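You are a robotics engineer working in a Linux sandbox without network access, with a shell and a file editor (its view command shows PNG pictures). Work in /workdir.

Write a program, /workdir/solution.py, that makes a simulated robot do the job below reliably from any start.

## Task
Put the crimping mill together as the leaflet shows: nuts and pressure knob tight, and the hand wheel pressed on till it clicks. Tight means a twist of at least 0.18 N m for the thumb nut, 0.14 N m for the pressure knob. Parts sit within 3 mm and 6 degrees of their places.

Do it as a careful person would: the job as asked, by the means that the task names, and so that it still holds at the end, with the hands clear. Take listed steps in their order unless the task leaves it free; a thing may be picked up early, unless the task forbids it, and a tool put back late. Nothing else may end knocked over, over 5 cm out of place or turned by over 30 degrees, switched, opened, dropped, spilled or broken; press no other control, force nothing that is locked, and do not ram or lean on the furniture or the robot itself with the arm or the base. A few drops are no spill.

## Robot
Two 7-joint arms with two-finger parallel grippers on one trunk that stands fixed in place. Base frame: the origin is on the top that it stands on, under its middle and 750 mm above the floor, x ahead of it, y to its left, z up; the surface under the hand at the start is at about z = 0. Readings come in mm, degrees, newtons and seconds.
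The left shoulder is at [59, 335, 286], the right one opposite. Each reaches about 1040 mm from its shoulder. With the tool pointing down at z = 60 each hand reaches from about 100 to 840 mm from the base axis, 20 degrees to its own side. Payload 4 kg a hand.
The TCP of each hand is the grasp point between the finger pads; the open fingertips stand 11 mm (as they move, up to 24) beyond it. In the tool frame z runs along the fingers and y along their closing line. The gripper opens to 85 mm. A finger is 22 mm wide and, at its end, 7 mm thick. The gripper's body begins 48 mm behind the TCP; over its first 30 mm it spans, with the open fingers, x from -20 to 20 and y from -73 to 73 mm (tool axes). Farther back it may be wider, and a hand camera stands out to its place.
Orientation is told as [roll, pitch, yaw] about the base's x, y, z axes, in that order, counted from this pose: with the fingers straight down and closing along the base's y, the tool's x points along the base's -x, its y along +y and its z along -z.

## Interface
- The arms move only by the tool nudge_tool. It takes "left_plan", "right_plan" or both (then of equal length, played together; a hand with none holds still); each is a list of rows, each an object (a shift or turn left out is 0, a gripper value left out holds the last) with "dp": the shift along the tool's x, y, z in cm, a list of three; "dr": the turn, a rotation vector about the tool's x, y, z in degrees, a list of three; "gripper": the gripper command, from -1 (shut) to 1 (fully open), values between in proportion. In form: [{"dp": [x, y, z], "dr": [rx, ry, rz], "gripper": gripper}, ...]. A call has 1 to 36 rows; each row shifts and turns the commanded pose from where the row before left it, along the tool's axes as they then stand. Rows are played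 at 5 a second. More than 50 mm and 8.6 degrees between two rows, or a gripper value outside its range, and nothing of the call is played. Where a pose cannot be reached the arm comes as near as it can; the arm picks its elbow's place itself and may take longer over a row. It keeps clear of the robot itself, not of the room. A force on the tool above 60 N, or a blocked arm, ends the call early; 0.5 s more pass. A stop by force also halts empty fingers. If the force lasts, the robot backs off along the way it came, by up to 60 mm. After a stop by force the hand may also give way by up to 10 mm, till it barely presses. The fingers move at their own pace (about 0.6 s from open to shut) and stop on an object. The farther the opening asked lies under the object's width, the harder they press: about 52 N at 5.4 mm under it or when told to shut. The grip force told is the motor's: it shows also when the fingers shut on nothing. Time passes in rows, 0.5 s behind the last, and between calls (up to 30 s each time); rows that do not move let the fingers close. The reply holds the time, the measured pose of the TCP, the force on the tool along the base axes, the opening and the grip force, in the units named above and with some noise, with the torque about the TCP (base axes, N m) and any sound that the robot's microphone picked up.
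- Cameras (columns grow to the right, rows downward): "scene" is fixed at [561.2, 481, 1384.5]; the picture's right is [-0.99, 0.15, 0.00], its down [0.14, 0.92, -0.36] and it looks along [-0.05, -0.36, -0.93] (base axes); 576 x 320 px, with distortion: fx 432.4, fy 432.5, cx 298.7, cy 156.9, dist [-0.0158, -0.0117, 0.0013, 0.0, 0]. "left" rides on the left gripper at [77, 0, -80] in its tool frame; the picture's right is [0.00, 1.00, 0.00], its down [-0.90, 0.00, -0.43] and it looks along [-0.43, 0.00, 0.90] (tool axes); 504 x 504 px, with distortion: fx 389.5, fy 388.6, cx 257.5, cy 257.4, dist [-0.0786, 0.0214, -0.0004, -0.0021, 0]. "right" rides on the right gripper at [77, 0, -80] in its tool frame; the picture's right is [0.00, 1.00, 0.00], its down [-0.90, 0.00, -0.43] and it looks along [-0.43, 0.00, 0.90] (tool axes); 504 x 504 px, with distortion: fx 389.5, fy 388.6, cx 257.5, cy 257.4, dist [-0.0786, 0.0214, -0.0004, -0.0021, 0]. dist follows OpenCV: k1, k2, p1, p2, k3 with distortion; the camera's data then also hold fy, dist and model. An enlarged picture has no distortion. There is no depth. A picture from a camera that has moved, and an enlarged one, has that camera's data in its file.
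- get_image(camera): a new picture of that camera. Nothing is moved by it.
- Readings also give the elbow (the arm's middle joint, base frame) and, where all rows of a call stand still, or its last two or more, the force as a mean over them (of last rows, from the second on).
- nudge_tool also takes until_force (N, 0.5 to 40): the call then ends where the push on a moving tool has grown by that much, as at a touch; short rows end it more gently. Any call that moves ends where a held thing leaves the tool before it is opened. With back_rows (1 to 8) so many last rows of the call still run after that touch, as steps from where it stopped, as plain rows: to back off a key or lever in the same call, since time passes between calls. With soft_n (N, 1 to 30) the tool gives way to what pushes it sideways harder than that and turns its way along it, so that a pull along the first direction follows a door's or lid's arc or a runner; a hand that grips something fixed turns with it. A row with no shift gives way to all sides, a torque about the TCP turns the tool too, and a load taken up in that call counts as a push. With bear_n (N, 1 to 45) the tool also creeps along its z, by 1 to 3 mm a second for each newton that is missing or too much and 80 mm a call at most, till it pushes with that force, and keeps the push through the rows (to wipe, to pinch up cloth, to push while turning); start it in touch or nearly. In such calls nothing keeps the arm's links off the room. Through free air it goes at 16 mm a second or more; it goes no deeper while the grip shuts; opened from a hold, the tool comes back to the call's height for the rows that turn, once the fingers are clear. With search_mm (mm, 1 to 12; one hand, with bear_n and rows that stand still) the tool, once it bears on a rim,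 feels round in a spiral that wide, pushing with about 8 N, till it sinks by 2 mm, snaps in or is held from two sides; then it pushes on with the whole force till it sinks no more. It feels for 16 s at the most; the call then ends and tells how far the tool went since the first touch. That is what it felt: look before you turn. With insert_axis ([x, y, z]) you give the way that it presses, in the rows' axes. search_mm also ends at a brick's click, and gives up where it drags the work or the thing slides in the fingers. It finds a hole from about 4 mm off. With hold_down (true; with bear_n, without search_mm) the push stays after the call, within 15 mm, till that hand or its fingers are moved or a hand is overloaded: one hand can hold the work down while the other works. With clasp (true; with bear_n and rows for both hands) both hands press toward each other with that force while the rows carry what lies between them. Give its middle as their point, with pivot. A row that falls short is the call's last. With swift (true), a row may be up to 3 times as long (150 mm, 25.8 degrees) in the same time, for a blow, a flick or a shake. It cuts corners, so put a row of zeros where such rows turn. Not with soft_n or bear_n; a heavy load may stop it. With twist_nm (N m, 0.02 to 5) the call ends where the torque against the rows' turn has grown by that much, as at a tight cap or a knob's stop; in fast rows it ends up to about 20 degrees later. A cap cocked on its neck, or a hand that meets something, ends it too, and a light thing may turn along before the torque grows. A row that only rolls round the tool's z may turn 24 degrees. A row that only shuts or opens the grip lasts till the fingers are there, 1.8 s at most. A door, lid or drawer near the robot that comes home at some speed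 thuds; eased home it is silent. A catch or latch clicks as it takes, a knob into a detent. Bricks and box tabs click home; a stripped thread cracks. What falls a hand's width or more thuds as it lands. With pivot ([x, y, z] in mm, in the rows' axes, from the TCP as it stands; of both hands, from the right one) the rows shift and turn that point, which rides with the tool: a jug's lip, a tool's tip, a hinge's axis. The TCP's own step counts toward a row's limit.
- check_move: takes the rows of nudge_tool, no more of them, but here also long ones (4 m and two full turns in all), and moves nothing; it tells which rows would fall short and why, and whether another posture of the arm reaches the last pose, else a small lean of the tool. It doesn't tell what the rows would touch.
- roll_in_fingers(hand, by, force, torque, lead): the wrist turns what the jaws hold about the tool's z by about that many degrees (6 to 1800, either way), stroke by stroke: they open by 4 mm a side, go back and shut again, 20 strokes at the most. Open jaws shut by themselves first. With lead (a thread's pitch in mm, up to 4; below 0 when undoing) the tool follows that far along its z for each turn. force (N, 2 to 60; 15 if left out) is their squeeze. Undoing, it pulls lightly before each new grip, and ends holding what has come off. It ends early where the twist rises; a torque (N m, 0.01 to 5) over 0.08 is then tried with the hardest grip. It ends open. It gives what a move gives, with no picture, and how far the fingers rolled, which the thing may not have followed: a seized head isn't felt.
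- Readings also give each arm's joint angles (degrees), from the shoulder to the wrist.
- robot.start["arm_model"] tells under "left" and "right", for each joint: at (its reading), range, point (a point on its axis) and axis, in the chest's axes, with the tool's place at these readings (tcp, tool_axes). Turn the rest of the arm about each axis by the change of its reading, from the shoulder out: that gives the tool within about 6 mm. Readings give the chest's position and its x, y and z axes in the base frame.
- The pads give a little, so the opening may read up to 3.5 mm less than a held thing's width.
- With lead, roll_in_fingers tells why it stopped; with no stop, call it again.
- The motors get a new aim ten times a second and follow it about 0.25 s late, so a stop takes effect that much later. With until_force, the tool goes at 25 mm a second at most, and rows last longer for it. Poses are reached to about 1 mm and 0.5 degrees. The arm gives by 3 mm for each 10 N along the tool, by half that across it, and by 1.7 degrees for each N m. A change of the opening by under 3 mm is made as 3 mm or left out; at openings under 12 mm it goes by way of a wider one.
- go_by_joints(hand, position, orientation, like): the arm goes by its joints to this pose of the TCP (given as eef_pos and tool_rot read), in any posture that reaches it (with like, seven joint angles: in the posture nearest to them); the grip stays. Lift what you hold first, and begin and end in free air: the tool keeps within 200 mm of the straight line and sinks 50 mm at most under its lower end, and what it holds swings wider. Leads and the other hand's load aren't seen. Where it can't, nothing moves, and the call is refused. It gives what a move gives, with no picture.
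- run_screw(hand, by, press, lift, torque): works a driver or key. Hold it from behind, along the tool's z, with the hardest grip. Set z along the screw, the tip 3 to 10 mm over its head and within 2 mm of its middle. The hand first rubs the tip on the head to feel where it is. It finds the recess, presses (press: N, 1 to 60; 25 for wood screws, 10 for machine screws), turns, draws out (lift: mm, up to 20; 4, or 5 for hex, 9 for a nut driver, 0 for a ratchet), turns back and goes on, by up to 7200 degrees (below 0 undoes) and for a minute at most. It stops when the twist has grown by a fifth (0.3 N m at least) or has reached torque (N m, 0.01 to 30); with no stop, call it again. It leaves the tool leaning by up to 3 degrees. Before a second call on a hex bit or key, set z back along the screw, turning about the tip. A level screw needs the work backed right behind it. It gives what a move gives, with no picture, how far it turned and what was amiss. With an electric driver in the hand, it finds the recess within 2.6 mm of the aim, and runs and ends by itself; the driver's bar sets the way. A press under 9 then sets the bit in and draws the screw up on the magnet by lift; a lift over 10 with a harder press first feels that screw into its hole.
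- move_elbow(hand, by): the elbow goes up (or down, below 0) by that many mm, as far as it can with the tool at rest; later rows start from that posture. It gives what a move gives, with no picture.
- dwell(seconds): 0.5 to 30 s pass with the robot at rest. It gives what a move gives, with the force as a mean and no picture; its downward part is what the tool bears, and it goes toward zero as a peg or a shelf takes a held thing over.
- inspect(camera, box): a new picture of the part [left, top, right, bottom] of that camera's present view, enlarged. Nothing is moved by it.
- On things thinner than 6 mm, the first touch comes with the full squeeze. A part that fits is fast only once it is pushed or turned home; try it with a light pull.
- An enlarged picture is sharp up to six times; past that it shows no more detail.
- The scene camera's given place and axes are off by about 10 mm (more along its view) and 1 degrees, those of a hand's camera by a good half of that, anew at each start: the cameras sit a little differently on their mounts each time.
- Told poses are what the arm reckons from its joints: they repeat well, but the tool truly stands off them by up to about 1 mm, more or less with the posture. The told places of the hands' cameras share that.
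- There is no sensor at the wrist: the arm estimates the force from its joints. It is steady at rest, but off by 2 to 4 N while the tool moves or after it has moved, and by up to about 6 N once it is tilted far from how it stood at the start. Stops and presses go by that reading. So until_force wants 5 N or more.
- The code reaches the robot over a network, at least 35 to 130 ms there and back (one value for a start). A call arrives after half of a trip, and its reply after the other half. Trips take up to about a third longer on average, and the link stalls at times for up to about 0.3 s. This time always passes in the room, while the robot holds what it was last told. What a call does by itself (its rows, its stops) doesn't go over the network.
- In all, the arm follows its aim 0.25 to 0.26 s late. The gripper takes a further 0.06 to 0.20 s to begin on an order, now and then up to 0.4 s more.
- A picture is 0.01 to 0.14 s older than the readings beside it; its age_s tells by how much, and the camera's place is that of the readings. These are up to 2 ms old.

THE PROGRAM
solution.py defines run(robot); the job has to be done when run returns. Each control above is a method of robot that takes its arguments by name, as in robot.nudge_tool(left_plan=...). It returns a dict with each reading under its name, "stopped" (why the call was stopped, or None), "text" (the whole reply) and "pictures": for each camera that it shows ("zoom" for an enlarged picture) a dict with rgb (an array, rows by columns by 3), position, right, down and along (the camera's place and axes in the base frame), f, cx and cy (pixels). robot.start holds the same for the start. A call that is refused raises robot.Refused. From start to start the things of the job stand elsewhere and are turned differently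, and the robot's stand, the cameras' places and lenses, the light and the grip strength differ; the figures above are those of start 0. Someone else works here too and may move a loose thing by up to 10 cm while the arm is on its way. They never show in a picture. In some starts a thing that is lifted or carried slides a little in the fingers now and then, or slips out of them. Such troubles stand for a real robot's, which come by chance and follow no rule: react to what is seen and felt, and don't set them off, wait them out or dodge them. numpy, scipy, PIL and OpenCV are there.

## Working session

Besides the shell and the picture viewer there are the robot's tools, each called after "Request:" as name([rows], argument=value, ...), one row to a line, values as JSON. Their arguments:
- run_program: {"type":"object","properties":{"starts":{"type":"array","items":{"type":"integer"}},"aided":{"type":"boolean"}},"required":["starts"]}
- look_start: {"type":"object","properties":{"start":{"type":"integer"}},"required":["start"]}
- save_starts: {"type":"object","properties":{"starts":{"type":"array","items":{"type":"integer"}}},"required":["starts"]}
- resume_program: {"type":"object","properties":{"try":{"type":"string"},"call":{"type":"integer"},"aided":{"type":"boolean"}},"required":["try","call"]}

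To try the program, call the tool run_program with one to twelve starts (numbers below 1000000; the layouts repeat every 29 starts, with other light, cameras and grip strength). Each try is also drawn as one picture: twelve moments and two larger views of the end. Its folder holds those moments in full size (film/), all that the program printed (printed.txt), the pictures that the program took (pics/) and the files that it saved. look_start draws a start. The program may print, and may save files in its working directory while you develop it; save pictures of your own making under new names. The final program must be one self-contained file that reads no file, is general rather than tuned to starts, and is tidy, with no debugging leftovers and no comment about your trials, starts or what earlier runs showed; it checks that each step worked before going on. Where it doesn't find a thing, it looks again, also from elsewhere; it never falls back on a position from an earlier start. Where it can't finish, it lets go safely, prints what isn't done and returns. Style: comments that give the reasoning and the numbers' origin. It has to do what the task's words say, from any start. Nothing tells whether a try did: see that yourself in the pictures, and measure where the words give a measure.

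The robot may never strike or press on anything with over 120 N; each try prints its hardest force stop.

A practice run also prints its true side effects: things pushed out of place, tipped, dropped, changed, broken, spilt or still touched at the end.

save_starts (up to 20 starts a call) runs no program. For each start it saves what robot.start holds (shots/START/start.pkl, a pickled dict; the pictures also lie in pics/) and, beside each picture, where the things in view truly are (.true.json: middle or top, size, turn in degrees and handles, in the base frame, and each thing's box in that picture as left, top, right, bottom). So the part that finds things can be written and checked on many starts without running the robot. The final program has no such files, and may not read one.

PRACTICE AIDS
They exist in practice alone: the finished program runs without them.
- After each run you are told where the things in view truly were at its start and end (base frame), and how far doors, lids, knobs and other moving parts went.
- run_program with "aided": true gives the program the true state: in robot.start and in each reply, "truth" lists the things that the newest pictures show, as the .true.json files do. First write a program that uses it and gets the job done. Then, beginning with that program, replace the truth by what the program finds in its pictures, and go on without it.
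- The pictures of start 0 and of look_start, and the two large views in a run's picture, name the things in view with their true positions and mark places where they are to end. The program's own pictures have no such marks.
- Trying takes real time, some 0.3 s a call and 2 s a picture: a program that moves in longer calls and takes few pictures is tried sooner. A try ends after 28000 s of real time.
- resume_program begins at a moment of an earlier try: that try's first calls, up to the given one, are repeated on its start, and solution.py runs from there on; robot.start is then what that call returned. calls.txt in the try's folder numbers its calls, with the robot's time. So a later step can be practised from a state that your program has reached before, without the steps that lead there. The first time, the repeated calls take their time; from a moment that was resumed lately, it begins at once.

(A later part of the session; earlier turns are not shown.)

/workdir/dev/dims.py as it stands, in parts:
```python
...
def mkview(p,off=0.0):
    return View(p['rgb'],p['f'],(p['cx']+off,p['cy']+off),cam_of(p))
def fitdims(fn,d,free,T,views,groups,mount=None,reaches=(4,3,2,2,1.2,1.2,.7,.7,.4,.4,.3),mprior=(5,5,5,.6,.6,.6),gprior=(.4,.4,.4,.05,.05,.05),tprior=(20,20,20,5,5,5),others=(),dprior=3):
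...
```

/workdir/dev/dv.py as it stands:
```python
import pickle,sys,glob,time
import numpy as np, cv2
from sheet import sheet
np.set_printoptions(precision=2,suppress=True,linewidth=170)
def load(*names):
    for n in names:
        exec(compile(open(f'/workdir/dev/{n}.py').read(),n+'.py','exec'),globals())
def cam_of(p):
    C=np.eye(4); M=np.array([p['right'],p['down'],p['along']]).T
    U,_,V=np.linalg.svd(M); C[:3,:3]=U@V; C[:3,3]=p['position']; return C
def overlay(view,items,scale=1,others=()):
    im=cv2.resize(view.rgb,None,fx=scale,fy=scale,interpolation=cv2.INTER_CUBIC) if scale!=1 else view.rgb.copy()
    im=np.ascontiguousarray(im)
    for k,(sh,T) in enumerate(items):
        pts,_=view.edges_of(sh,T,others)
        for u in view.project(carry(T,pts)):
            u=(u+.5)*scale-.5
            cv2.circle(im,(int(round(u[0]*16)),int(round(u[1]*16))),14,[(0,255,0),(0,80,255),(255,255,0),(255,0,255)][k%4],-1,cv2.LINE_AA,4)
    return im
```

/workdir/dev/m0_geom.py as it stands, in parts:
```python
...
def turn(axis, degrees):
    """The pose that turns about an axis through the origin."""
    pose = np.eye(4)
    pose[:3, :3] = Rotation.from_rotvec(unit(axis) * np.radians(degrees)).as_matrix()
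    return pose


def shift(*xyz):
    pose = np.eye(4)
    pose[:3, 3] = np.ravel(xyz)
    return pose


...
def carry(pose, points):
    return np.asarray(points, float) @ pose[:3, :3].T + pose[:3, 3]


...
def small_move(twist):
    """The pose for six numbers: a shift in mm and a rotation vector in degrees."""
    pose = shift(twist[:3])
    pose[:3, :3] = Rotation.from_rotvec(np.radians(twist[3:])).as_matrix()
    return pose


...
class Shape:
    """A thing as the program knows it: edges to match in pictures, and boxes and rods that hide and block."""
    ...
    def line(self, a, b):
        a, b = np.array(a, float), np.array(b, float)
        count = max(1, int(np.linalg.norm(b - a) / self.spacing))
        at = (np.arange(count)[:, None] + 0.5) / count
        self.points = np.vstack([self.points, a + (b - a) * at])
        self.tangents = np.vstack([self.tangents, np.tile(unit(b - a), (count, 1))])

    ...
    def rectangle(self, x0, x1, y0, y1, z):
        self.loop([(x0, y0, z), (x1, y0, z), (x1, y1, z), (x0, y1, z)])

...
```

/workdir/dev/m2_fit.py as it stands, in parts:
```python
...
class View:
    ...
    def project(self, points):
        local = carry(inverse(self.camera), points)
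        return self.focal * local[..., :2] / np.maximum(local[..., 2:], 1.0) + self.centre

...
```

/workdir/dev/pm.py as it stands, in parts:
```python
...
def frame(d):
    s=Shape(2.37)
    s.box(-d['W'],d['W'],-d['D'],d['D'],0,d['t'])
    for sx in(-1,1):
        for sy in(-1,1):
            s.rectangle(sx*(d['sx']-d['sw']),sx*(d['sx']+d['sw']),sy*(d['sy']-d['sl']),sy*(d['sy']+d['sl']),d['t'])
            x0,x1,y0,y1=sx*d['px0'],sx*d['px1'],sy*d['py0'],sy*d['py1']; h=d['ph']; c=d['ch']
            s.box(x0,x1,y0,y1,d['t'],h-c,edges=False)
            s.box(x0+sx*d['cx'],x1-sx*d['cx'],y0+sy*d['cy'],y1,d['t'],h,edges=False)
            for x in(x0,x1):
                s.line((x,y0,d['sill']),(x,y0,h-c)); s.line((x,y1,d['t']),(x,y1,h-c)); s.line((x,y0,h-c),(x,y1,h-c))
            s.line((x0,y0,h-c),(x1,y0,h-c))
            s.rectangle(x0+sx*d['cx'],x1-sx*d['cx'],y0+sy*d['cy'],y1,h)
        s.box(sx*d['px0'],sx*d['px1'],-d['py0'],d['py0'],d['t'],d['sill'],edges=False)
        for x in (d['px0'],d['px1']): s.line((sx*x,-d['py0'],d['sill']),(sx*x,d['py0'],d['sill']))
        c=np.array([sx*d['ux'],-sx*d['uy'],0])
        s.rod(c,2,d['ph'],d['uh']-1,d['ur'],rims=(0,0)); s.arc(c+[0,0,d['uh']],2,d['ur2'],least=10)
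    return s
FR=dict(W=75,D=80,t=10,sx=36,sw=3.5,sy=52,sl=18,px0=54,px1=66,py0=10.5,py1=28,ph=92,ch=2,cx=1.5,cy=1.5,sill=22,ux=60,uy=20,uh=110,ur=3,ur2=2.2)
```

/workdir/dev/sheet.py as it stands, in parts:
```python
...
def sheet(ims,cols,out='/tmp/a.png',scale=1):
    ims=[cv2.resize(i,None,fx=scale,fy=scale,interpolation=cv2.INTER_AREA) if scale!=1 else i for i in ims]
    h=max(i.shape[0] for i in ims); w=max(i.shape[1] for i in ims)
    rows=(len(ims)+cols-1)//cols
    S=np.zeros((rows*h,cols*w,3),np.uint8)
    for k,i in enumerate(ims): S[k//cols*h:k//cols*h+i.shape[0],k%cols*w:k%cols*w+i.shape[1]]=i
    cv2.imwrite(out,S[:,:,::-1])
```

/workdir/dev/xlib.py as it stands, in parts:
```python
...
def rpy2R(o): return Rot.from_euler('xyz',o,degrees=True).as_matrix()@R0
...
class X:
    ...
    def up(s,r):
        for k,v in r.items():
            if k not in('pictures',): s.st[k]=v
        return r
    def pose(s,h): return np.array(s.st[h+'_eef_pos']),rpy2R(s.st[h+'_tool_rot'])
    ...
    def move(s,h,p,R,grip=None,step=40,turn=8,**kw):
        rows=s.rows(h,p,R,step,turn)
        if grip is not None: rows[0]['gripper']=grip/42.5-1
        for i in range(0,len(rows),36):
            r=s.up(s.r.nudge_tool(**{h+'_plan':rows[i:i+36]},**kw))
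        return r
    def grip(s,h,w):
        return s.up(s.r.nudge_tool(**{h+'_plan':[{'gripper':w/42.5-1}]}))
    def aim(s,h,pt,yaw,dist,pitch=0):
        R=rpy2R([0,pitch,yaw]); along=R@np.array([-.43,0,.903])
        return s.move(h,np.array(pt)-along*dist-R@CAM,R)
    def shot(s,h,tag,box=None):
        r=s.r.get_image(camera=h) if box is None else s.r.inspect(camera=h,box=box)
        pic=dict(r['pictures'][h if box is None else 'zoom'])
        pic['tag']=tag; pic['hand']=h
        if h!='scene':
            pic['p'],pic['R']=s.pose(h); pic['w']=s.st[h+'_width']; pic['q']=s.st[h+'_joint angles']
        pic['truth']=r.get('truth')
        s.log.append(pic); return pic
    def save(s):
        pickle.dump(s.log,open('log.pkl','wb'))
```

View /tmp/a.png

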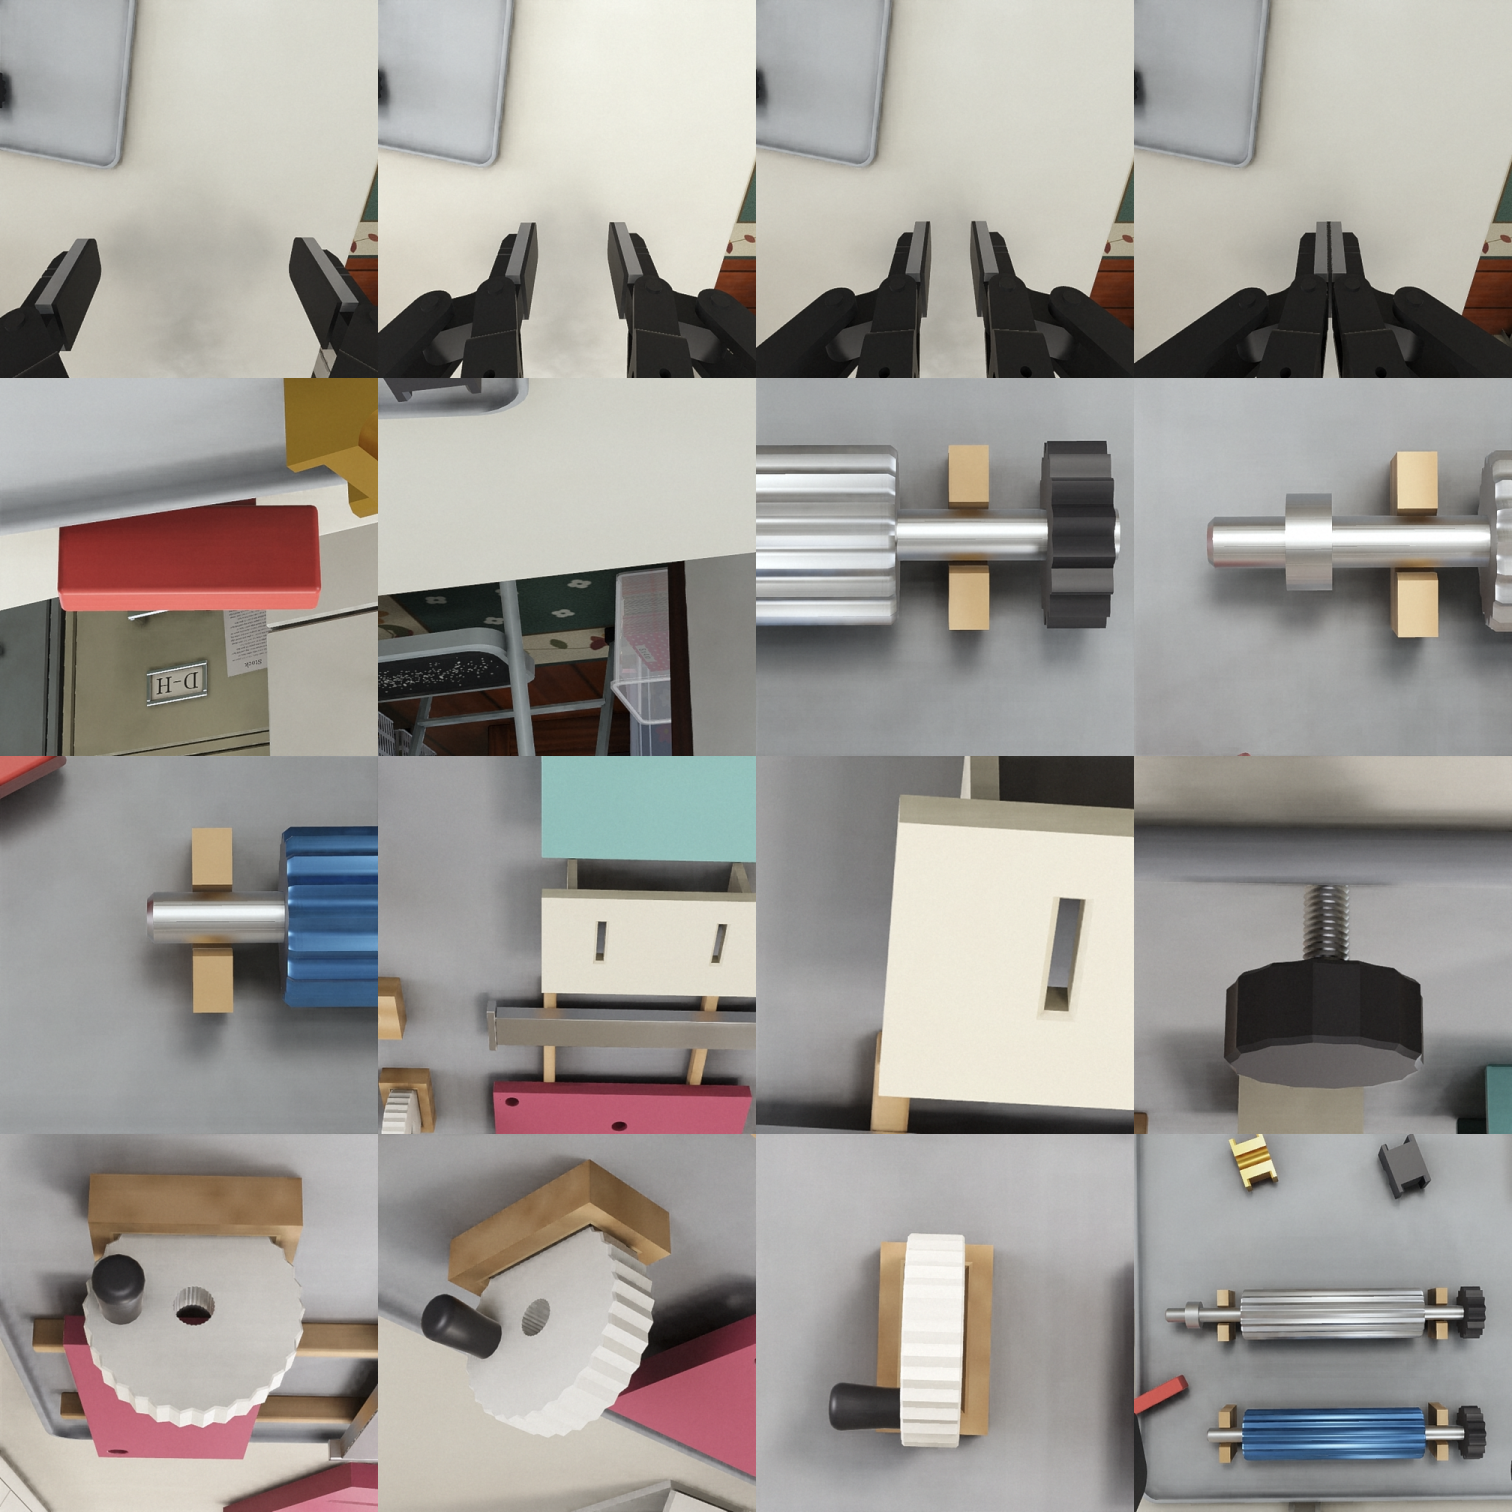

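```bash
cd /workdir/dev; python3 - <<'EOF'
s=open('pm.py').read()
s=s.replace("""            s.rectangle(sx*(d['sx']-d['sw']),sx*(d['sx']+d['sw']),sy*(d['sy']-d['sl']),sy*(d['sy']+d['sl']),d['t'])
""","""            s.rectangle(sx*(d['sx']-d['sw']),sx*(d['sx']+d['sw']),sy*(d['sy']-d['sl']),sy*(d['sy']+d['sl']),d['t']-d['sd'])
            s.rectangle(sx*(d['sx']-d['sw2']),sx*(d['sx']+d['sw2']),sy*(d['sy']-d['sl2']),sy*(d['sy']+d['sl2']),d['t'])
""").replace("s.box(-d['W'],d['W'],-d['D'],d['D'],0,d['t'])","s.box(-d['W'],d['W'],-d['D'],d['D'],0,d['t']); s.boxes[0]=(shift(0,0,5),np.array([75,80,5.]))")
s=s[:s.index('FR=')]+'''FR=dict(W=75,D=80,t=12,sx=36,sw=2.3,sy=52,sl=16.5,sw2=3.8,sl2=18,sd=1.5,px0=54,px1=66,py0=10.4,py1=30,ph=88,ch=2,cx=1.5,cy=1.5,sill=20,ux=60,uy=20,uh=110,ur=3,ur2=2.2)
def bearing(d,notches):
    s=Shape(1.13); a,b,c,g,h,r=d['a'],d['b'],d['c'],d['g'],d['h']/2,d['r']
    for sy in(-1,1):
        s.box(-a,a,sy*r,sy*c,-h,h,edges=False)
        for sx in(-1,1):
            s.box(sx*g,sx*a,sy*c,sy*b,-h+1.5,h-1.5,edges=False); s.box(sx*(g+1.2),sx*a,sy*c,sy*b,-h,h,edges=False)
            s.line((sx*a,sy*b,-h),(sx*a,sy*b,h)); s.line((sx*g,sy*b,-h+d['cz']),(sx*g,sy*b,h-d['cz']))
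            for sz in(-1,1):
                s.line((sx*a,sy*(r if sz in notches else 0),sz*h),(sx*a,sy*b,sz*h))
                s.line((sx*a,sy*b,sz*h),(sx*d['g2'],sy*b,sz*h))
                s.line((sx*g,sy*c,sz*(h-d['cz'])),(sx*g,sy*b,sz*(h-d['cz'])))
        for sz in(-1,1):
            s.line((-g,sy*c,sz*h),(g,sy*c,sz*h))
            if sz in notches: s.line((-a,sy*r,sz*h),(a,sy*r,sz*h))
    s.box(-a,a,-r,r,-h+r*(-1 in notches),h-r*(1 in notches),edges=False)
    for sz in notches:
        for sx in(-1,1): s.arc(np.array([sx*a,0,sz*(h+d['o'])]),0,np.hypot(r,d['o']),*((200,340) if sz>0 else (20,160)))
    return s
BE=dict(a=9.5,b=14,c=10,g=6.4,g2=7.5,cz=1.5,r=4,o=0.1)
def guide(d):
    s=Shape(1.13); s.box(-d['a'],d['a'],-d['b'],d['b'],10-d['h'],10); s.box(-d['ta'],d['ta'],-d['tb'],d['tb'],d['z0'],10-d['h']); return s
def table(d,slots):
    s=Shape(2.37); s.box(-d['a'],d['a'],-d['b'],d['b'],41-d['t'],41)
    for sx in(-1,1):
        s.box(sx*(d['lx']-d['lw']),sx*(d['lx']+d['lw']),-d['ll'],d['ll'],d['z0'],41-d['t'])
        if slots:
            s.rectangle(sx*d['sx']-d['sw2'],sx*d['sx']+d['sw2'],d['sy']-d['sl2'],d['sy']+d['sl2'],41)
            s.rectangle(sx*d['sx']-d['sw'],sx*d['sx']+d['sw'],d['sy']-d['sl'],d['sy']+d['sl'],41-d['sd'])
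    if slots: s.boxes[0]=(shift(0,0,37),np.array([48,25,2.]))
    return s
def bar(d):
    s=Shape(2.37); s.box(-d['a'],d['a'],-d['b'],d['b'],-d['h'],d['h'])
    for sx in(-1,1): s.box(sx*d['a'],sx*d['a2'],-d['b2'],d['b2'],-d['h'],d['h'])
    return s
def yoke(d):
    s=Shape(2.37); s.box(-d['a'],d['a'],-d['b'],d['b'],-d['h'],d['h'])
    for sx in(-1,1): s.arc(np.array([sx*d['ux'],-sx*d['uy'],d['h']]),2,d['r'],least=16)
    s.arc(np.array([0,0,d['h']]),2,d['r0'],least=16)
    return s
O=np.zeros(3)
def roller(d,low):
    s=Shape(1.87); s.rod(O,0,-d['b'],d['b'],d['R']); s.rod(O,0,-d['g0'],-d['b'],d['r'],rims=(0,0)); s.rod(O,0,-d['g1'],-d['g0'],d['G'])
    if low:
        s.rod(O,0,d['b'],d['c0'],d['r'],rims=(0,0)); s.rod(O,0,d['c0'],d['c1'],d['C']); s.rod(O,0,d['c1'],d['e'],d['r'],rims=(0,1))
    else: s.rod(O,0,d['b'],d['e'],d['r'],rims=(0,1))
    return s
def nut(d):
    s=Shape(1.13); s.rod(O,2,15-d['h'],15-d['c'],d['R'],rims=(1,0)); s.arc(np.array([0,0,15]),2,d['R2']); s.arc(np.array([0,0,15]),2,d['r']); s.rod(O,2,0,15-d['h'],d['B'],rims=(1,0)); return s
def knob(d):
    s=Shape(1.13); s.rod(O,2,-d['h'],-d['c'],d['R'],rims=(1,0)); s.arc(O,2,d['R2']); s.rod(O,2,-d['L'],-d['h'],d['r'],rims=(1,0)); return s
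def wheel(d):
    s=Shape(1.13); s.rod(O,0,-d['h'],d['h'],d['R']); s.arc(EX*d['h'],0,d['r']); s.arc(-EX*d['h'],0,d['r2']); s.rod(EZ*d['k'],0,d['h'],d['e'],d['kr'],rims=(0,0)); s.arc(EZ*d['k']+EX*d['e2'],0,d['kr2']); return s
'''
open('pm.py','w').write(s)
EOF
cat > t.py <<'EOF'
from dims import *
L=pickle.load(open('../runs/007_start3/log.pkl','rb'))+pickle.load(open('../runs/009_start3/log.pkl','rb'))
M={}
for h in('right','left'):
  for off in (0,-.5):
    V=[mkview(p,off) for p in L if p['tag']=='frame' and 'dist' not in p and p['hand']==h]
    T=shift(544,-120,0)@turn(EZ,-112)
    d,T,m=fitdims(frame,FR,[],T,V,[k//4 for k in range(len(V))],reaches=(8,6,4,3,2,2,1.2))
    V=[mkview(p,off) for p in L if p['tag']=='frame' and 'dist' not in p and p['hand']==h]
    d,T,M[h]=fitdims(frame,FR,[k for k in FR if k not in('W',)],T,V,[k//4 for k in range(len(V))],mount=m,reaches=(1.5,1,.7,.7,.4,.4,.3))
pickle.dump(M,open('mount3.pkl','wb'))
EOF
python3 t.py | grep -v '^$'
```

```text
T [ 544.1  -118.83    1.79] [  -0.01    0.01 -112.52] mount [-1.34  2.14 -6.21 -0.48  0.13  0.34] sd [0.19 0.22 0.4  0.02 0.03 0.05] inl 0.87 rms 0.48 grp [0.08 0.09 0.18 0.01 0.01 0.01]
D=80.03 t=12.10 sx=36.00 sw=2.24 sy=52.01 sl=17.34 sw2=3.45 sl2=18.54 sd=1.27 px0=53.98 px1=66.02 py0=10.38 py1=30.01 ph=88.11 ch=2.05 cx=1.50 cy=1.60 sill=20.05 ux=59.99 uy=19.99 uh=109.30 ur=3.02 ur2=2.33
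T [ 544.1  -118.83    1.83] [  -0.01    0.01 -112.52] mount [-1.36  2.15 -6.36 -0.49  0.13  0.34] sd [0.16 0.21 0.38 0.02 0.02 0.04] inl 0.91 rms 0.29 grp [0.1  0.09 0.2  0.01 0.01 0.01]
T [ 544.1  -118.83    1.78] [  -0.01    0.01 -112.52] mount [-1.35  2.13 -6.19 -0.46  0.1   0.34] sd [0.19 0.22 0.4  0.02 0.03 0.05] inl 0.87 rms 0.48 grp [0.08 0.09 0.18 0.01 0.01 0.01]
D=80.03 t=12.11 sx=36.00 sw=2.24 sy=52.01 sl=17.34 sw2=3.45 sl2=18.54 sd=1.26 px0=53.98 px1=66.01 py0=10.38 py1=30.01 ph=88.12 ch=2.05 cx=1.50 cy=1.60 sill=20.06 ux=59.99 uy=19.99 uh=109.30 ur=3.02 ur2=2.34
T [ 544.1  -118.83    1.8 ] [  -0.01    0.01 -112.52] mount [-1.37  2.13 -6.33 -0.47  0.11  0.34] sd [0.16 0.21 0.38 0.02 0.02 0.04] inl 0.91 rms 0.29 grp [0.1  0.09 0.2  0.01 0.01 0.01]
T [ 542.97 -119.25    1.29] [  -0.03    0.17 -112.56] mount [-3.21 -0.06  2.1   0.01 -0.21 -0.57] sd [0.22 0.26 0.5  0.03 0.04 0.07] inl 0.87 rms 0.51 grp [0.14 0.11 0.17 0.02 0.02 0.01]
D=80.02 t=12.09 sx=36.00 sw=2.23 sy=52.01 sl=17.31 sw2=3.44 sl2=18.53 sd=1.21 px0=53.97 px1=66.00 py0=10.38 py1=29.99 ph=88.12 ch=2.05 cx=1.50 cy=1.58 sill=20.05 ux=60.05 uy=19.97 uh=109.18? ur=3.02 ur2=2.27
T [ 542.99 -119.25    1.1 ] [  -0.02    0.18 -112.55] mount [-3.24 -0.08  2.17  0.01 -0.21 -0.58] sd [0.2  0.24 0.48 0.02 0.03 0.06] inl 0.92 rms 0.3 grp [0.16 0.09 0.21 0.03 0.02 0.02]
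T [ 542.97 -119.25    1.3 ] [  -0.03    0.17 -112.55] mount [-3.23 -0.07  2.1   0.03 -0.23 -0.57] sd [0.22 0.26 0.5  0.03 0.04 0.07] inl 0.87 rms 0.51 grp [0.14 0.11 0.16 0.02 0.02 0.01]
D=80.02 t=12.09 sx=36.00 sw=2.23 sy=52.01 sl=17.31 sw2=3.44 sl2=18.53 sd=1.20 px0=53.97 px1=65.99 py0=10.38 py1=29.99 ph=88.11 ch=2.05 cx=1.50 cy=1.58 sill=20.05 ux=60.04 uy=19.97 uh=109.19? ur=3.02 ur2=2.27
T [ 542.99 -119.25    1.11] [  -0.02    0.18 -112.55] mount [-3.24 -0.08  2.17  0.03 -0.23 -0.58] sd [0.2  0.24 0.48 0.02 0.03 0.06] inl 0.92 rms 0.3 grp [0.16 0.09 0.2  0.03 0.02 0.02]
```

```bash
cd /workdir/dev; cat > t.py <<'EOF'
from dims import *
L=pickle.load(open('../runs/007_start3/log.pkl','rb'))+pickle.load(open('../runs/009_start3/log.pkl','rb'))
M=pickle.load(open('mount3.pkl','rb'))
ims=[]
def go(tags,fn,d,fixed,T,show=1,idx=None,reaches=(3,2,2,1.2,1.2,.7,.7,.4,.4,.3)):
    P=[p for p in L if p['tag'] in tags]
    if idx: P=[P[i] for i in idx]
    print('==',tags,len(P))
    mk=lambda:[mkview(p) for p in P]
    kw=dict(mount=M[P[0]['hand']],mprior=(.01,)*6,gprior=(.2,.2,.2,.02,.02,.02))
    _,T,_=fitdims(fn,d,[],T,mk(),list(range(len(P))),reaches=(5,3,2,2,1.2),tprior=(9,9,9,1,1,5),**kw)
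    V=mk()
    d,T,_=fitdims(fn,d,[k for k in d if k not in fixed],T,V,list(range(len(P))),reaches=reaches,tprior=(9,9,9,1,1,5),**kw)
    ims.append(overlay(V[show],[(fn(d),T)]))
P=lambda x,y,z,a:shift(x,y+1,z+1.5)@turn(EZ,a)
sm=(1,.7,.7,.4,.4,.3,.2)
go(['low'],lambda d:bearing(d,(1,)),dict(BE,h=12),[],P(591,-352,11,-83),reaches=sm)
go(['mid'],lambda d:bearing(d,(1,-1)),dict(BE,h=27),[],P(640,-351,18.5,-86),reaches=sm)
go(['top'],lambda d:bearing(d,(-1,)),dict(BE,h=18),[],P(568,-435,14,99),reaches=sm)
go(['guide'],guide,dict(a=4,b=19,h=14,ta=2,tb=10,z0=-10),[],P(471,-267,15,-165),2,idx=[0,1,2,3])
go(['feed'],lambda d:table(d,1),dict(a=48,b=25,t=6,lx=36,lw=2,ll=17,z0=0,sx=24,sy=4,sw=1.8,sl=10.3,sw2=2.8,sl2=11.5,sd=1),[],P(564,141,5,89+180))
go(['deliv'],lambda d:table(d,0),dict(a=48,b=25,t=6,lx=36,lw=2,ll=17,z0=0),[],P(632,140,5,89),2,idx=[0,1,2,3])
go(['bar'],bar,dict(a=66.5,b=10,h=4,a2=70.5,b2=14),[],P(489,147,18,89),reaches=sm)
go(['yoke'],yoke,dict(a=70,b=28,h=4,ux=60,uy=20,r=3.8,r0=4.2),[],P(414,149,18,89),reaches=sm)
u=np.array([np.cos(np.radians(78)),np.sin(np.radians(78))])
go(['lower'],lambda d:roller(d,1),dict(b=48,R=13.5,g0=71,g1=81,G=14.5,r=4,c0=73,c1=80,C=7,e=92),[],P(*(np.array([496,-372])-5*u),25,78),4)
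go(['upper'],lambda d:roller(d,0),dict(b=48,R=13.5,g0=71,g1=81,G=14.5,r=4,e=70),[],P(*(np.array([428,-369])+6*u),25,78),4)
go(['nut'],nut,dict(h=11,c=.7,R=12.8,R2=12.2,r=3.2,B=7),[],P(624,302,5,0),2,idx=[0,1,2,3])
sheet(ims,4,scale=.75)
EOF
python3 t.py | grep -v '^T.*grp' ; 
```

```text
== ['low'] 4

a=9.44 b=14.04 c=10.04 g=6.36 g2=7.50? cz=1.00 r=4.26 o=-0.02 h=12.30
== ['mid'] 4

a=9.44 b=14.03 c=10.04 g=6.34 g2=7.50? cz=1.01 r=4.26 o=0.01 h=27.31
== ['top'] 4

a=9.45 b=14.04 c=10.04 g=6.38 g2=7.50? cz=1.00 r=4.25 o=0.01 h=18.01
== ['guide'] 4

a=4.00 b=18.87 h=12.84 ta=0.52? tb=10.13 z0=-11.28?
== ['feed'] 4

a=48.00 b=25.04 t=6.06 lx=35.94 lw=2.05 ll=17.03 z0=0.99 sx=23.97 sy=3.57 sw=1.65 sl=10.73 sw2=2.70 sl2=10.66 sd=1.03
== ['deliv'] 4

a=47.95 b=24.91 t=5.67 lx=35.99 lw=2.02 ll=17.07 z0=1.09?
== ['bar'] 4

a=66.67 b=9.61 h=3.73 a2=70.58 b2=13.80
== ['yoke'] 4

a=69.97 b=27.98 h=3.92 ux=59.96 uy=19.97 r=3.75 r0=4.31
== ['lower'] 7

b=48.73 R=13.95 g0=72.19 g1=80.93 G=14.15 r=3.98 c0=72.87 c1=79.84 C=7.45 e=90.94
== ['upper'] 7

b=48.57 R=13.91 g0=71.77 g1=80.69 G=14.36 r=3.91 e=69.18
== ['nut'] 4

h=9.20 c=0.70? R=12.77 R2=12.06 r=3.23 B=7.00?
```

View /tmp/a.png

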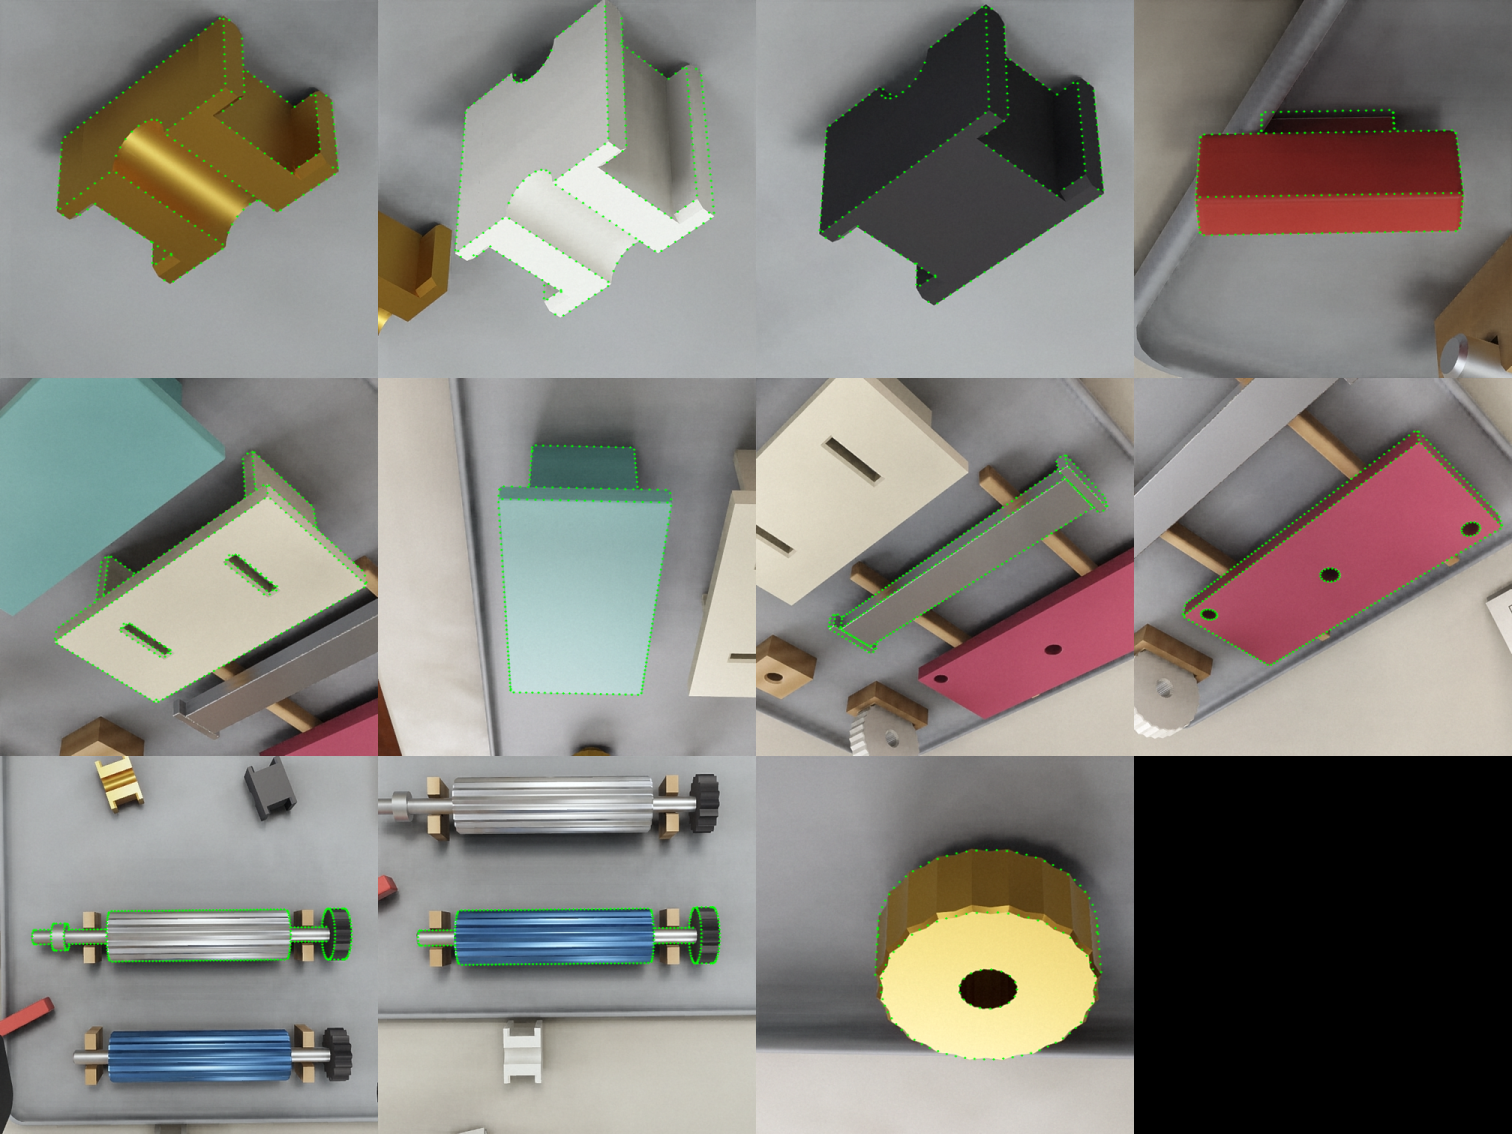

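```bash
cd /workdir/dev
cat > t.py <<'EOF'
from dims import *
L=pickle.load(open('../runs/007_start3/log.pkl','rb'))+pickle.load(open('../runs/009_start3/log.pkl','rb'))
M=pickle.load(open('mount3.pkl','rb'))
ims=[]
def go(tags,fn,d,fixed,T,show=[1],idx=None,reaches=(3,2,2,1.2,1.2,.7,.7,.4,.4,.3),tp=(9,9,9,1,1,5)):
    P=[p for p in L if p['tag'] in tags]
    if idx: P=[P[i] for i in idx]
    print('==',tags,len(P))
    mk=lambda:[mkview(p) for p in P]
    kw=dict(mount=M[P[0]['hand']],mprior=(.01,)*6,gprior=(.2,.2,.2,.02,.02,.02))
    _,T,_=fitdims(fn,d,[],T,mk(),list(range(len(P))),reaches=(12,8,5,3,2,2,1.2),tprior=tp,**kw)
    V=mk()
    d,T,_=fitdims(fn,d,[k for k in d if k not in fixed],T,V,list(range(len(P))),reaches=reaches,tprior=tp,**kw)
    for k in show: ims.append(overlay(V[k],[(fn(d),T)]))
go(['knob'],knob,dict(h=14,c=1,R=16.7,R2=15.7,L=38,r=4),[],shift(572,325,42),[1,4],idx=[0,1,2,3,4])
go(['wheel'],wheel,dict(h=6,R=22.5,r=4,r2=5,k=15,e=21,kr=4.8,e2=21,kr2=4.8),[],shift(424,270,28)@turn(EZ,89)@turn(EX,-60),[1,4,5,6],tp=(9,9,9,30,1,5))
sheet(ims,3,scale=1)
EOF
python3 t.py 
```

```text
== ['knob'] 5

T [571.39 316.17  40.54] [0.21 0.14 0.  ] mount [-3.24 -0.08  2.17  0.03 -0.23 -0.58] sd [0.01 0.01 0.01 0.01 0.01 0.01] inl 0.48 rms 0.82 grp [0.05 0.09 0.03 0.   0.   0.  ]
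h=12.81 c=1.00? R=16.77 R2=15.58 L=34.90 r=3.96
T [571.36 316.01  40.44] [0.13 0.08 0.  ] mount [-3.24 -0.08  2.17  0.03 -0.23 -0.58] sd [0.01 0.01 0.01 0.01 0.01 0.01] inl 0.66 rms 0.78 grp [0.06 0.09 0.01 0.   0.   0.  ]
== ['wheel'] 8

T [421.72 268.54  31.23] [-69.36 -67.18  69.72] mount [-3.24 -0.08  2.17  0.03 -0.22 -0.58] sd [0.01 0.01 0.01 0.01 0.01 0.01] inl 0.56 rms 0.79 grp [0.11 0.08 0.02 0.   0.   0.  ]
h=5.99 R=22.76 r=4.24 r2=5.33 k=15.01 e=21.00? kr=4.55 e2=21.18 kr2=4.83
T [421.67 268.5   31.25] [-68.77 -66.68  70.04] mount [-3.24 -0.08  2.17  0.03 -0.23 -0.58] sd [0.01 0.01 0.01 0.01 0.01 0.01] inl 0.6 rms 0.73 grp [0.12 0.12 0.05 0.   0.01 0.  ]
```

View /tmp/a.png

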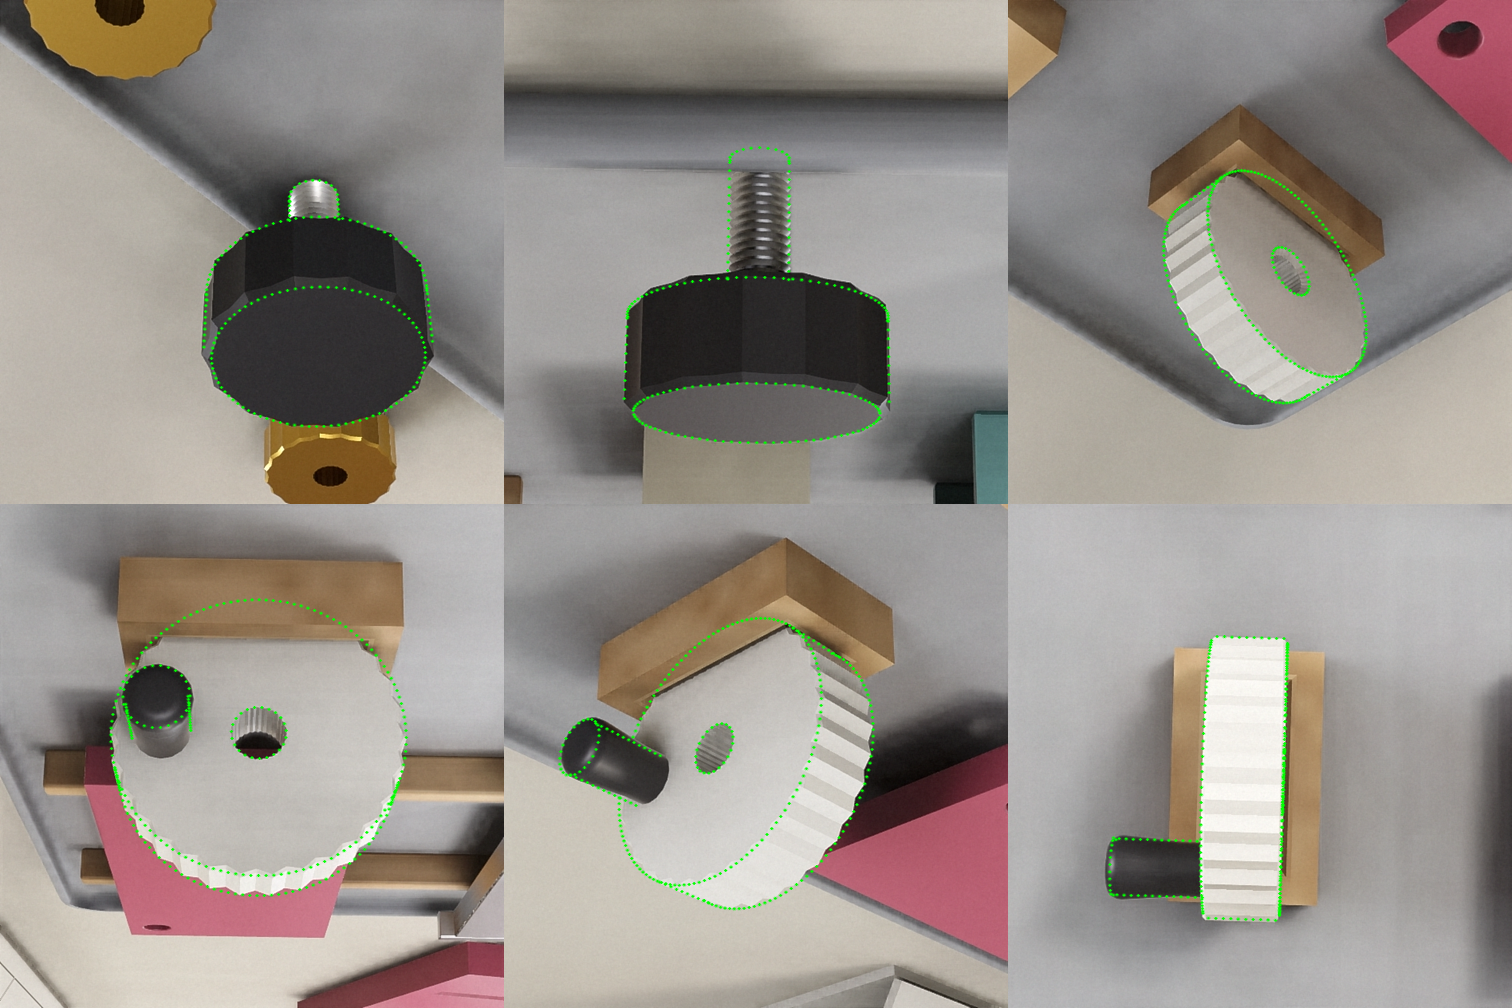

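```bash
cd /workdir
cat > /tmp/main.py <<'EOF'
def run(robot):
    x=X(robot); t=time.time()
    x.move('left',[480,350,300],rpy2R([0,0,90]))
    x.move('right',[520,-130,200],rpy2R([0,0,-180]))
    x.move('left',[500,250,230],rpy2R([0,-40,270]))
    r=x.move('left',[520,150,230],rpy2R([0,-65,270])); print(r['text'])
    for yaw in (-180,-90):
        x.move('right',[520,-130,200],rpy2R([0,0,yaw]))
        for w in (85,19):
            x.grip('right',w); x.up(robot.dwell(seconds=.5))
            p=x.shot('left','grip',[110,110,400,400]); p['other']=x.pose('right'); p['ow']=x.st['right_width']
            q=x.shot('right','own',[0,0,504,504])
    x.move('right',[520,-130,200],rpy2R([0,0,-270]))
    p=x.shot('left','grip',[110,110,400,400]); p['other']=x.pose('right'); p['ow']=x.st['right_width']
    print(robot.check_move(right_plan=[{'dp':[0,0,-5]}]))
    print(robot.check_move(right_plan=[{'dp':[0,0,-5]},{'dp':[0,-80,0]},{'dp':[0,80,0]}]))
    print(robot.check_move(right_plan=[{'dp':[-25,0,0]}]))
    print(robot.check_move(right_plan=[{'dr':[0,0,150]}]))
    print(robot.check_move(right_plan=[{'dr':[0,0,-150]}]))
    x.move('left',[480,400,300],rpy2R([0,0,180]))
    r=x.up(robot.move_elbow(hand='right',by=300)); print(r['text'].split('right_joint')[1])
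    x.move('right',[430,-100,280],rpy2R([0,-20,175-360])); x.shot('right','leaf',[0,0,504,504])
    x.move('right',[400,-300,330],rpy2R([0,0,140-360])); x.shot('right','leaf',[0,0,504,504])
    x.move('right',[380,-100,350],rpy2R([0,10,180-360])); x.shot('right','leaf',[0,0,504,504])
    for yaw,pitch in((-180,25),(-90,0),(-270,0)):
        x.aim('right',[570,-390,0],yaw,400,pitch); x.shot('right','trayR',[0,0,504,504]); x.shot('right','trayR',[70,70,440,440])
    x.move('right',[450,-450,300],rpy2R([0,0,-90]))
    for yaw,pitch in((180,25),(90,0),(270,0)):
        x.aim('left',[530,190,0],yaw,400,pitch); x.shot('left','trayL',[0,0,504,504]); x.shot('left','trayL',[70,70,440,440])
    x.save()
EOF
cat dev/xlib.py /tmp/main.py > solution.py
```

```text
(no output)
```

Request:
run_program(starts=[3])

```text
start 3: the program ran to its end; ended at 77 s after 56 calls; force stops 0; side effects: none; picture: runs/010_start3/film.png
truly, at the start (base frame, mm): mill frame middle [544.0, -120.0, 55.0], turned -112.0 degrees; low bearing middle [591.0, -352.0, 11.0], turned -83.0 degrees; low bearing middle [677.0, -401.0, 11.0], turned 3.0 degrees; middle bearing middle [374.0, -333.0, 14.0], turned -102.0 degrees; middle bearing middle [640.0, -351.0, 19.0], turned -86.0 degrees; top bearing middle [648.0, -520.0, 14.0], turned -4.0 degrees; top bearing middle [568.0, -435.0, 14.0], turned 99.0 degrees; lower roller middle [496.0, -372.0, 25.0], turned 168.0 degrees; upper roller middle [428.0, -369.0, 25.0], turned 168.0 degrees; pressure bar middle [490.0, 147.0, 18.0], turned 89.0 degrees; top yoke middle [415.0, 149.0, 18.0], turned 89.0 degrees; feed table middle [565.0, 141.0, 25.0], turned 89.0 degrees; delivery table middle [633.0, 140.0, 25.0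], turned 89.0 degrees; paper guide middle [697.0, -446.0, 10.0], turned -31.0 degrees; paper guide middle [471.0, -267.0, 15.0], turned -165.0 degrees; thumb nut middle [625.0, 302.0, 13.0], turned -153.0 degrees
truly, at the end (base frame, mm): mill frame middle [544.0, -120.0, 55.0], turned -112.0 degrees; low bearing middle [591.0, -352.0, 11.0], turned -83.0 degrees; low bearing middle [677.0, -401.0, 11.0], turned 3.0 degrees; middle bearing middle [374.0, -333.0, 14.0], turned -102.0 degrees; middle bearing middle [640.0, -351.0, 19.0], turned -86.0 degrees; top bearing middle [648.0, -520.0, 14.0], turned -4.0 degrees; top bearing middle [568.0, -435.0, 14.0], turned 99.0 degrees; lower roller middle [496.0, -372.0, 25.0], turned 168.0 degrees; upper roller middle [428.0, -369.0, 25.0], turned 168.0 degrees; pressure bar middle [490.0, 147.0, 18.0], turned 89.0 degrees; top yoke middle [415.0, 149.0, 18.0], turned 89.0 degrees; feed table middle [565.0, 141.0, 25.0], turned 89.0 degrees; delivery table middle [633.0, 140.0, 25.0], turned 89.0 degrees; paper guide middle [697.0, -446.0, 10.0], turned -31.0 degrees; paper guide middle [471.0, -267.0, 15.0], turned -165.0 degrees; thumb nut middle [625.0, 302.0, 13.0], turned -153.0 degrees
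time_s: 14.9
left_eef_pos: [519.5, 149.6, 229.8]
left_tool_rot: [-0.1, -64.9, -90.1]
left_wrist_force: [-1.3, 3.3, -3.0]
left_moment: [-0.63, -0.22, 0.04]
left_width: 85.3
left_grip_force: 0.1
left_joint angles: [-10.6, 40.5, 2.7, 100.6, -65.6, 79.5, -38.2]
left_elbow: [328.0, 386.0, 604.9]
right_eef_pos: [520.2, -129.8, 201.1]
right_tool_rot: [0.0, -0.1, -179.9]
right_wrist_force: [1.2, -0.1, 0.2]
right_moment: [0.06, 0.13, -0.07]
right_width: 85.3
right_grip_force: 0.1
right_joint angles: [6.5, 34.4, -28.1, 83.5, 16.8, 66.4, -37.0]
right_elbow: [293.8, -309.8, 635.0]
left joints allow a turn about the tool's z of: [320.0, -140.0]
chest position: [-0.1, 0.1, 285.8]
chest axes: [[1.0, 0.0, -0.0001], [0.0, 1.0, -0.0001], [0.0001, 0.0001, 1.0]]
{'stopped': None, 'text': 'every row is in reach', 'every row is in reach': '', 'pictures': {}}
{'stopped': None, 'text': 'right hand would fall short: row 2, 3 (row 2: joint 4 at its end (1 is at the shoulder); short by 607.0 mm and 0.0 degrees; another posture of the arm reaches the last pose)', 'right hand would fall short': 'row 2, 3 (row 2: joint 4 at its end (1 is at the shoulder); short by 607.0 mm and 0.0 degrees; another posture of the arm reaches the last pose)', 'pictures': {}}
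{'stopped': None, 'text': 'every row is in reach', 'every row is in reach': '', 'pictures': {}}
{'stopped': None, 'text': 'right hand would fall short: row 1 (row 1: joint 6, 7 at its end (1 is at the shoulder); short by 1.0 mm and 32.0 degrees; another posture of the arm reaches the last pose)', 'right hand would fall short': 'row 1 (row 1: joint 6, 7 at its end (1 is at the shoulder); short by 1.0 mm and 32.0 degrees; another posture of the arm reaches the last pose)', 'pictures': {}}
{'stopped': None, 'text': 'every row is in reach', 'every row is in reach': '', 'pictures': {}}
 angles: [19.8, 31.5, -5.7, 84.3, 3.2, 64.4, -115.9]
right_elbow: [268.1, -260.9, 645.0]
right hand out of reach, approached as far as the arm can: row 1
chest position: [-0.1, 0.1, 285.8]
chest axes: [[1.0, 0.0, 0.0], [0.0, 1.0, 0.0], [0.0, 0.0, 1.0]]
```

```bash
cd /workdir/dev; cat > t.py <<'EOF'
from dims import *
L=pickle.load(open('../runs/010_start3/log.pkl','rb'))
M=pickle.load(open('mount3.pkl','rb'))
ims=[]
for p in [p for p in L if p['tag']=='grip']:
    v=mkview(p); v.camera=v.camera@small_move(M['left'])
    T=np.eye(4); T[:3,:3]=p['other'][1]; T[:3,3]=p['other'][0]
    im=v.rgb.copy()
    ax=0 if abs(T[0,0])>.5 else 1
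    for a in range(-120,121,20):
        for z in range(-160,41,20):
            q=np.zeros(3); q[ax]=a; q[2]=z
            u=v.project(carry(T,q)); cv2.circle(im,tuple(np.round(u).astype(int).tolist()),3 if a==0 or z==0 else 1,(0,255,0) if (a,z)!=(0,0) else (255,0,0),-1)
    ims.append(im)
g=lambda t:[p['rgb'] for p in L if p['tag']==t]
sheet([i[::-1,::-1] for i in ims[:4]]+g('leaf')[:1]+g('trayR')[:1],3)
EOF
python3 t.py 
```

```text
(no output)
```

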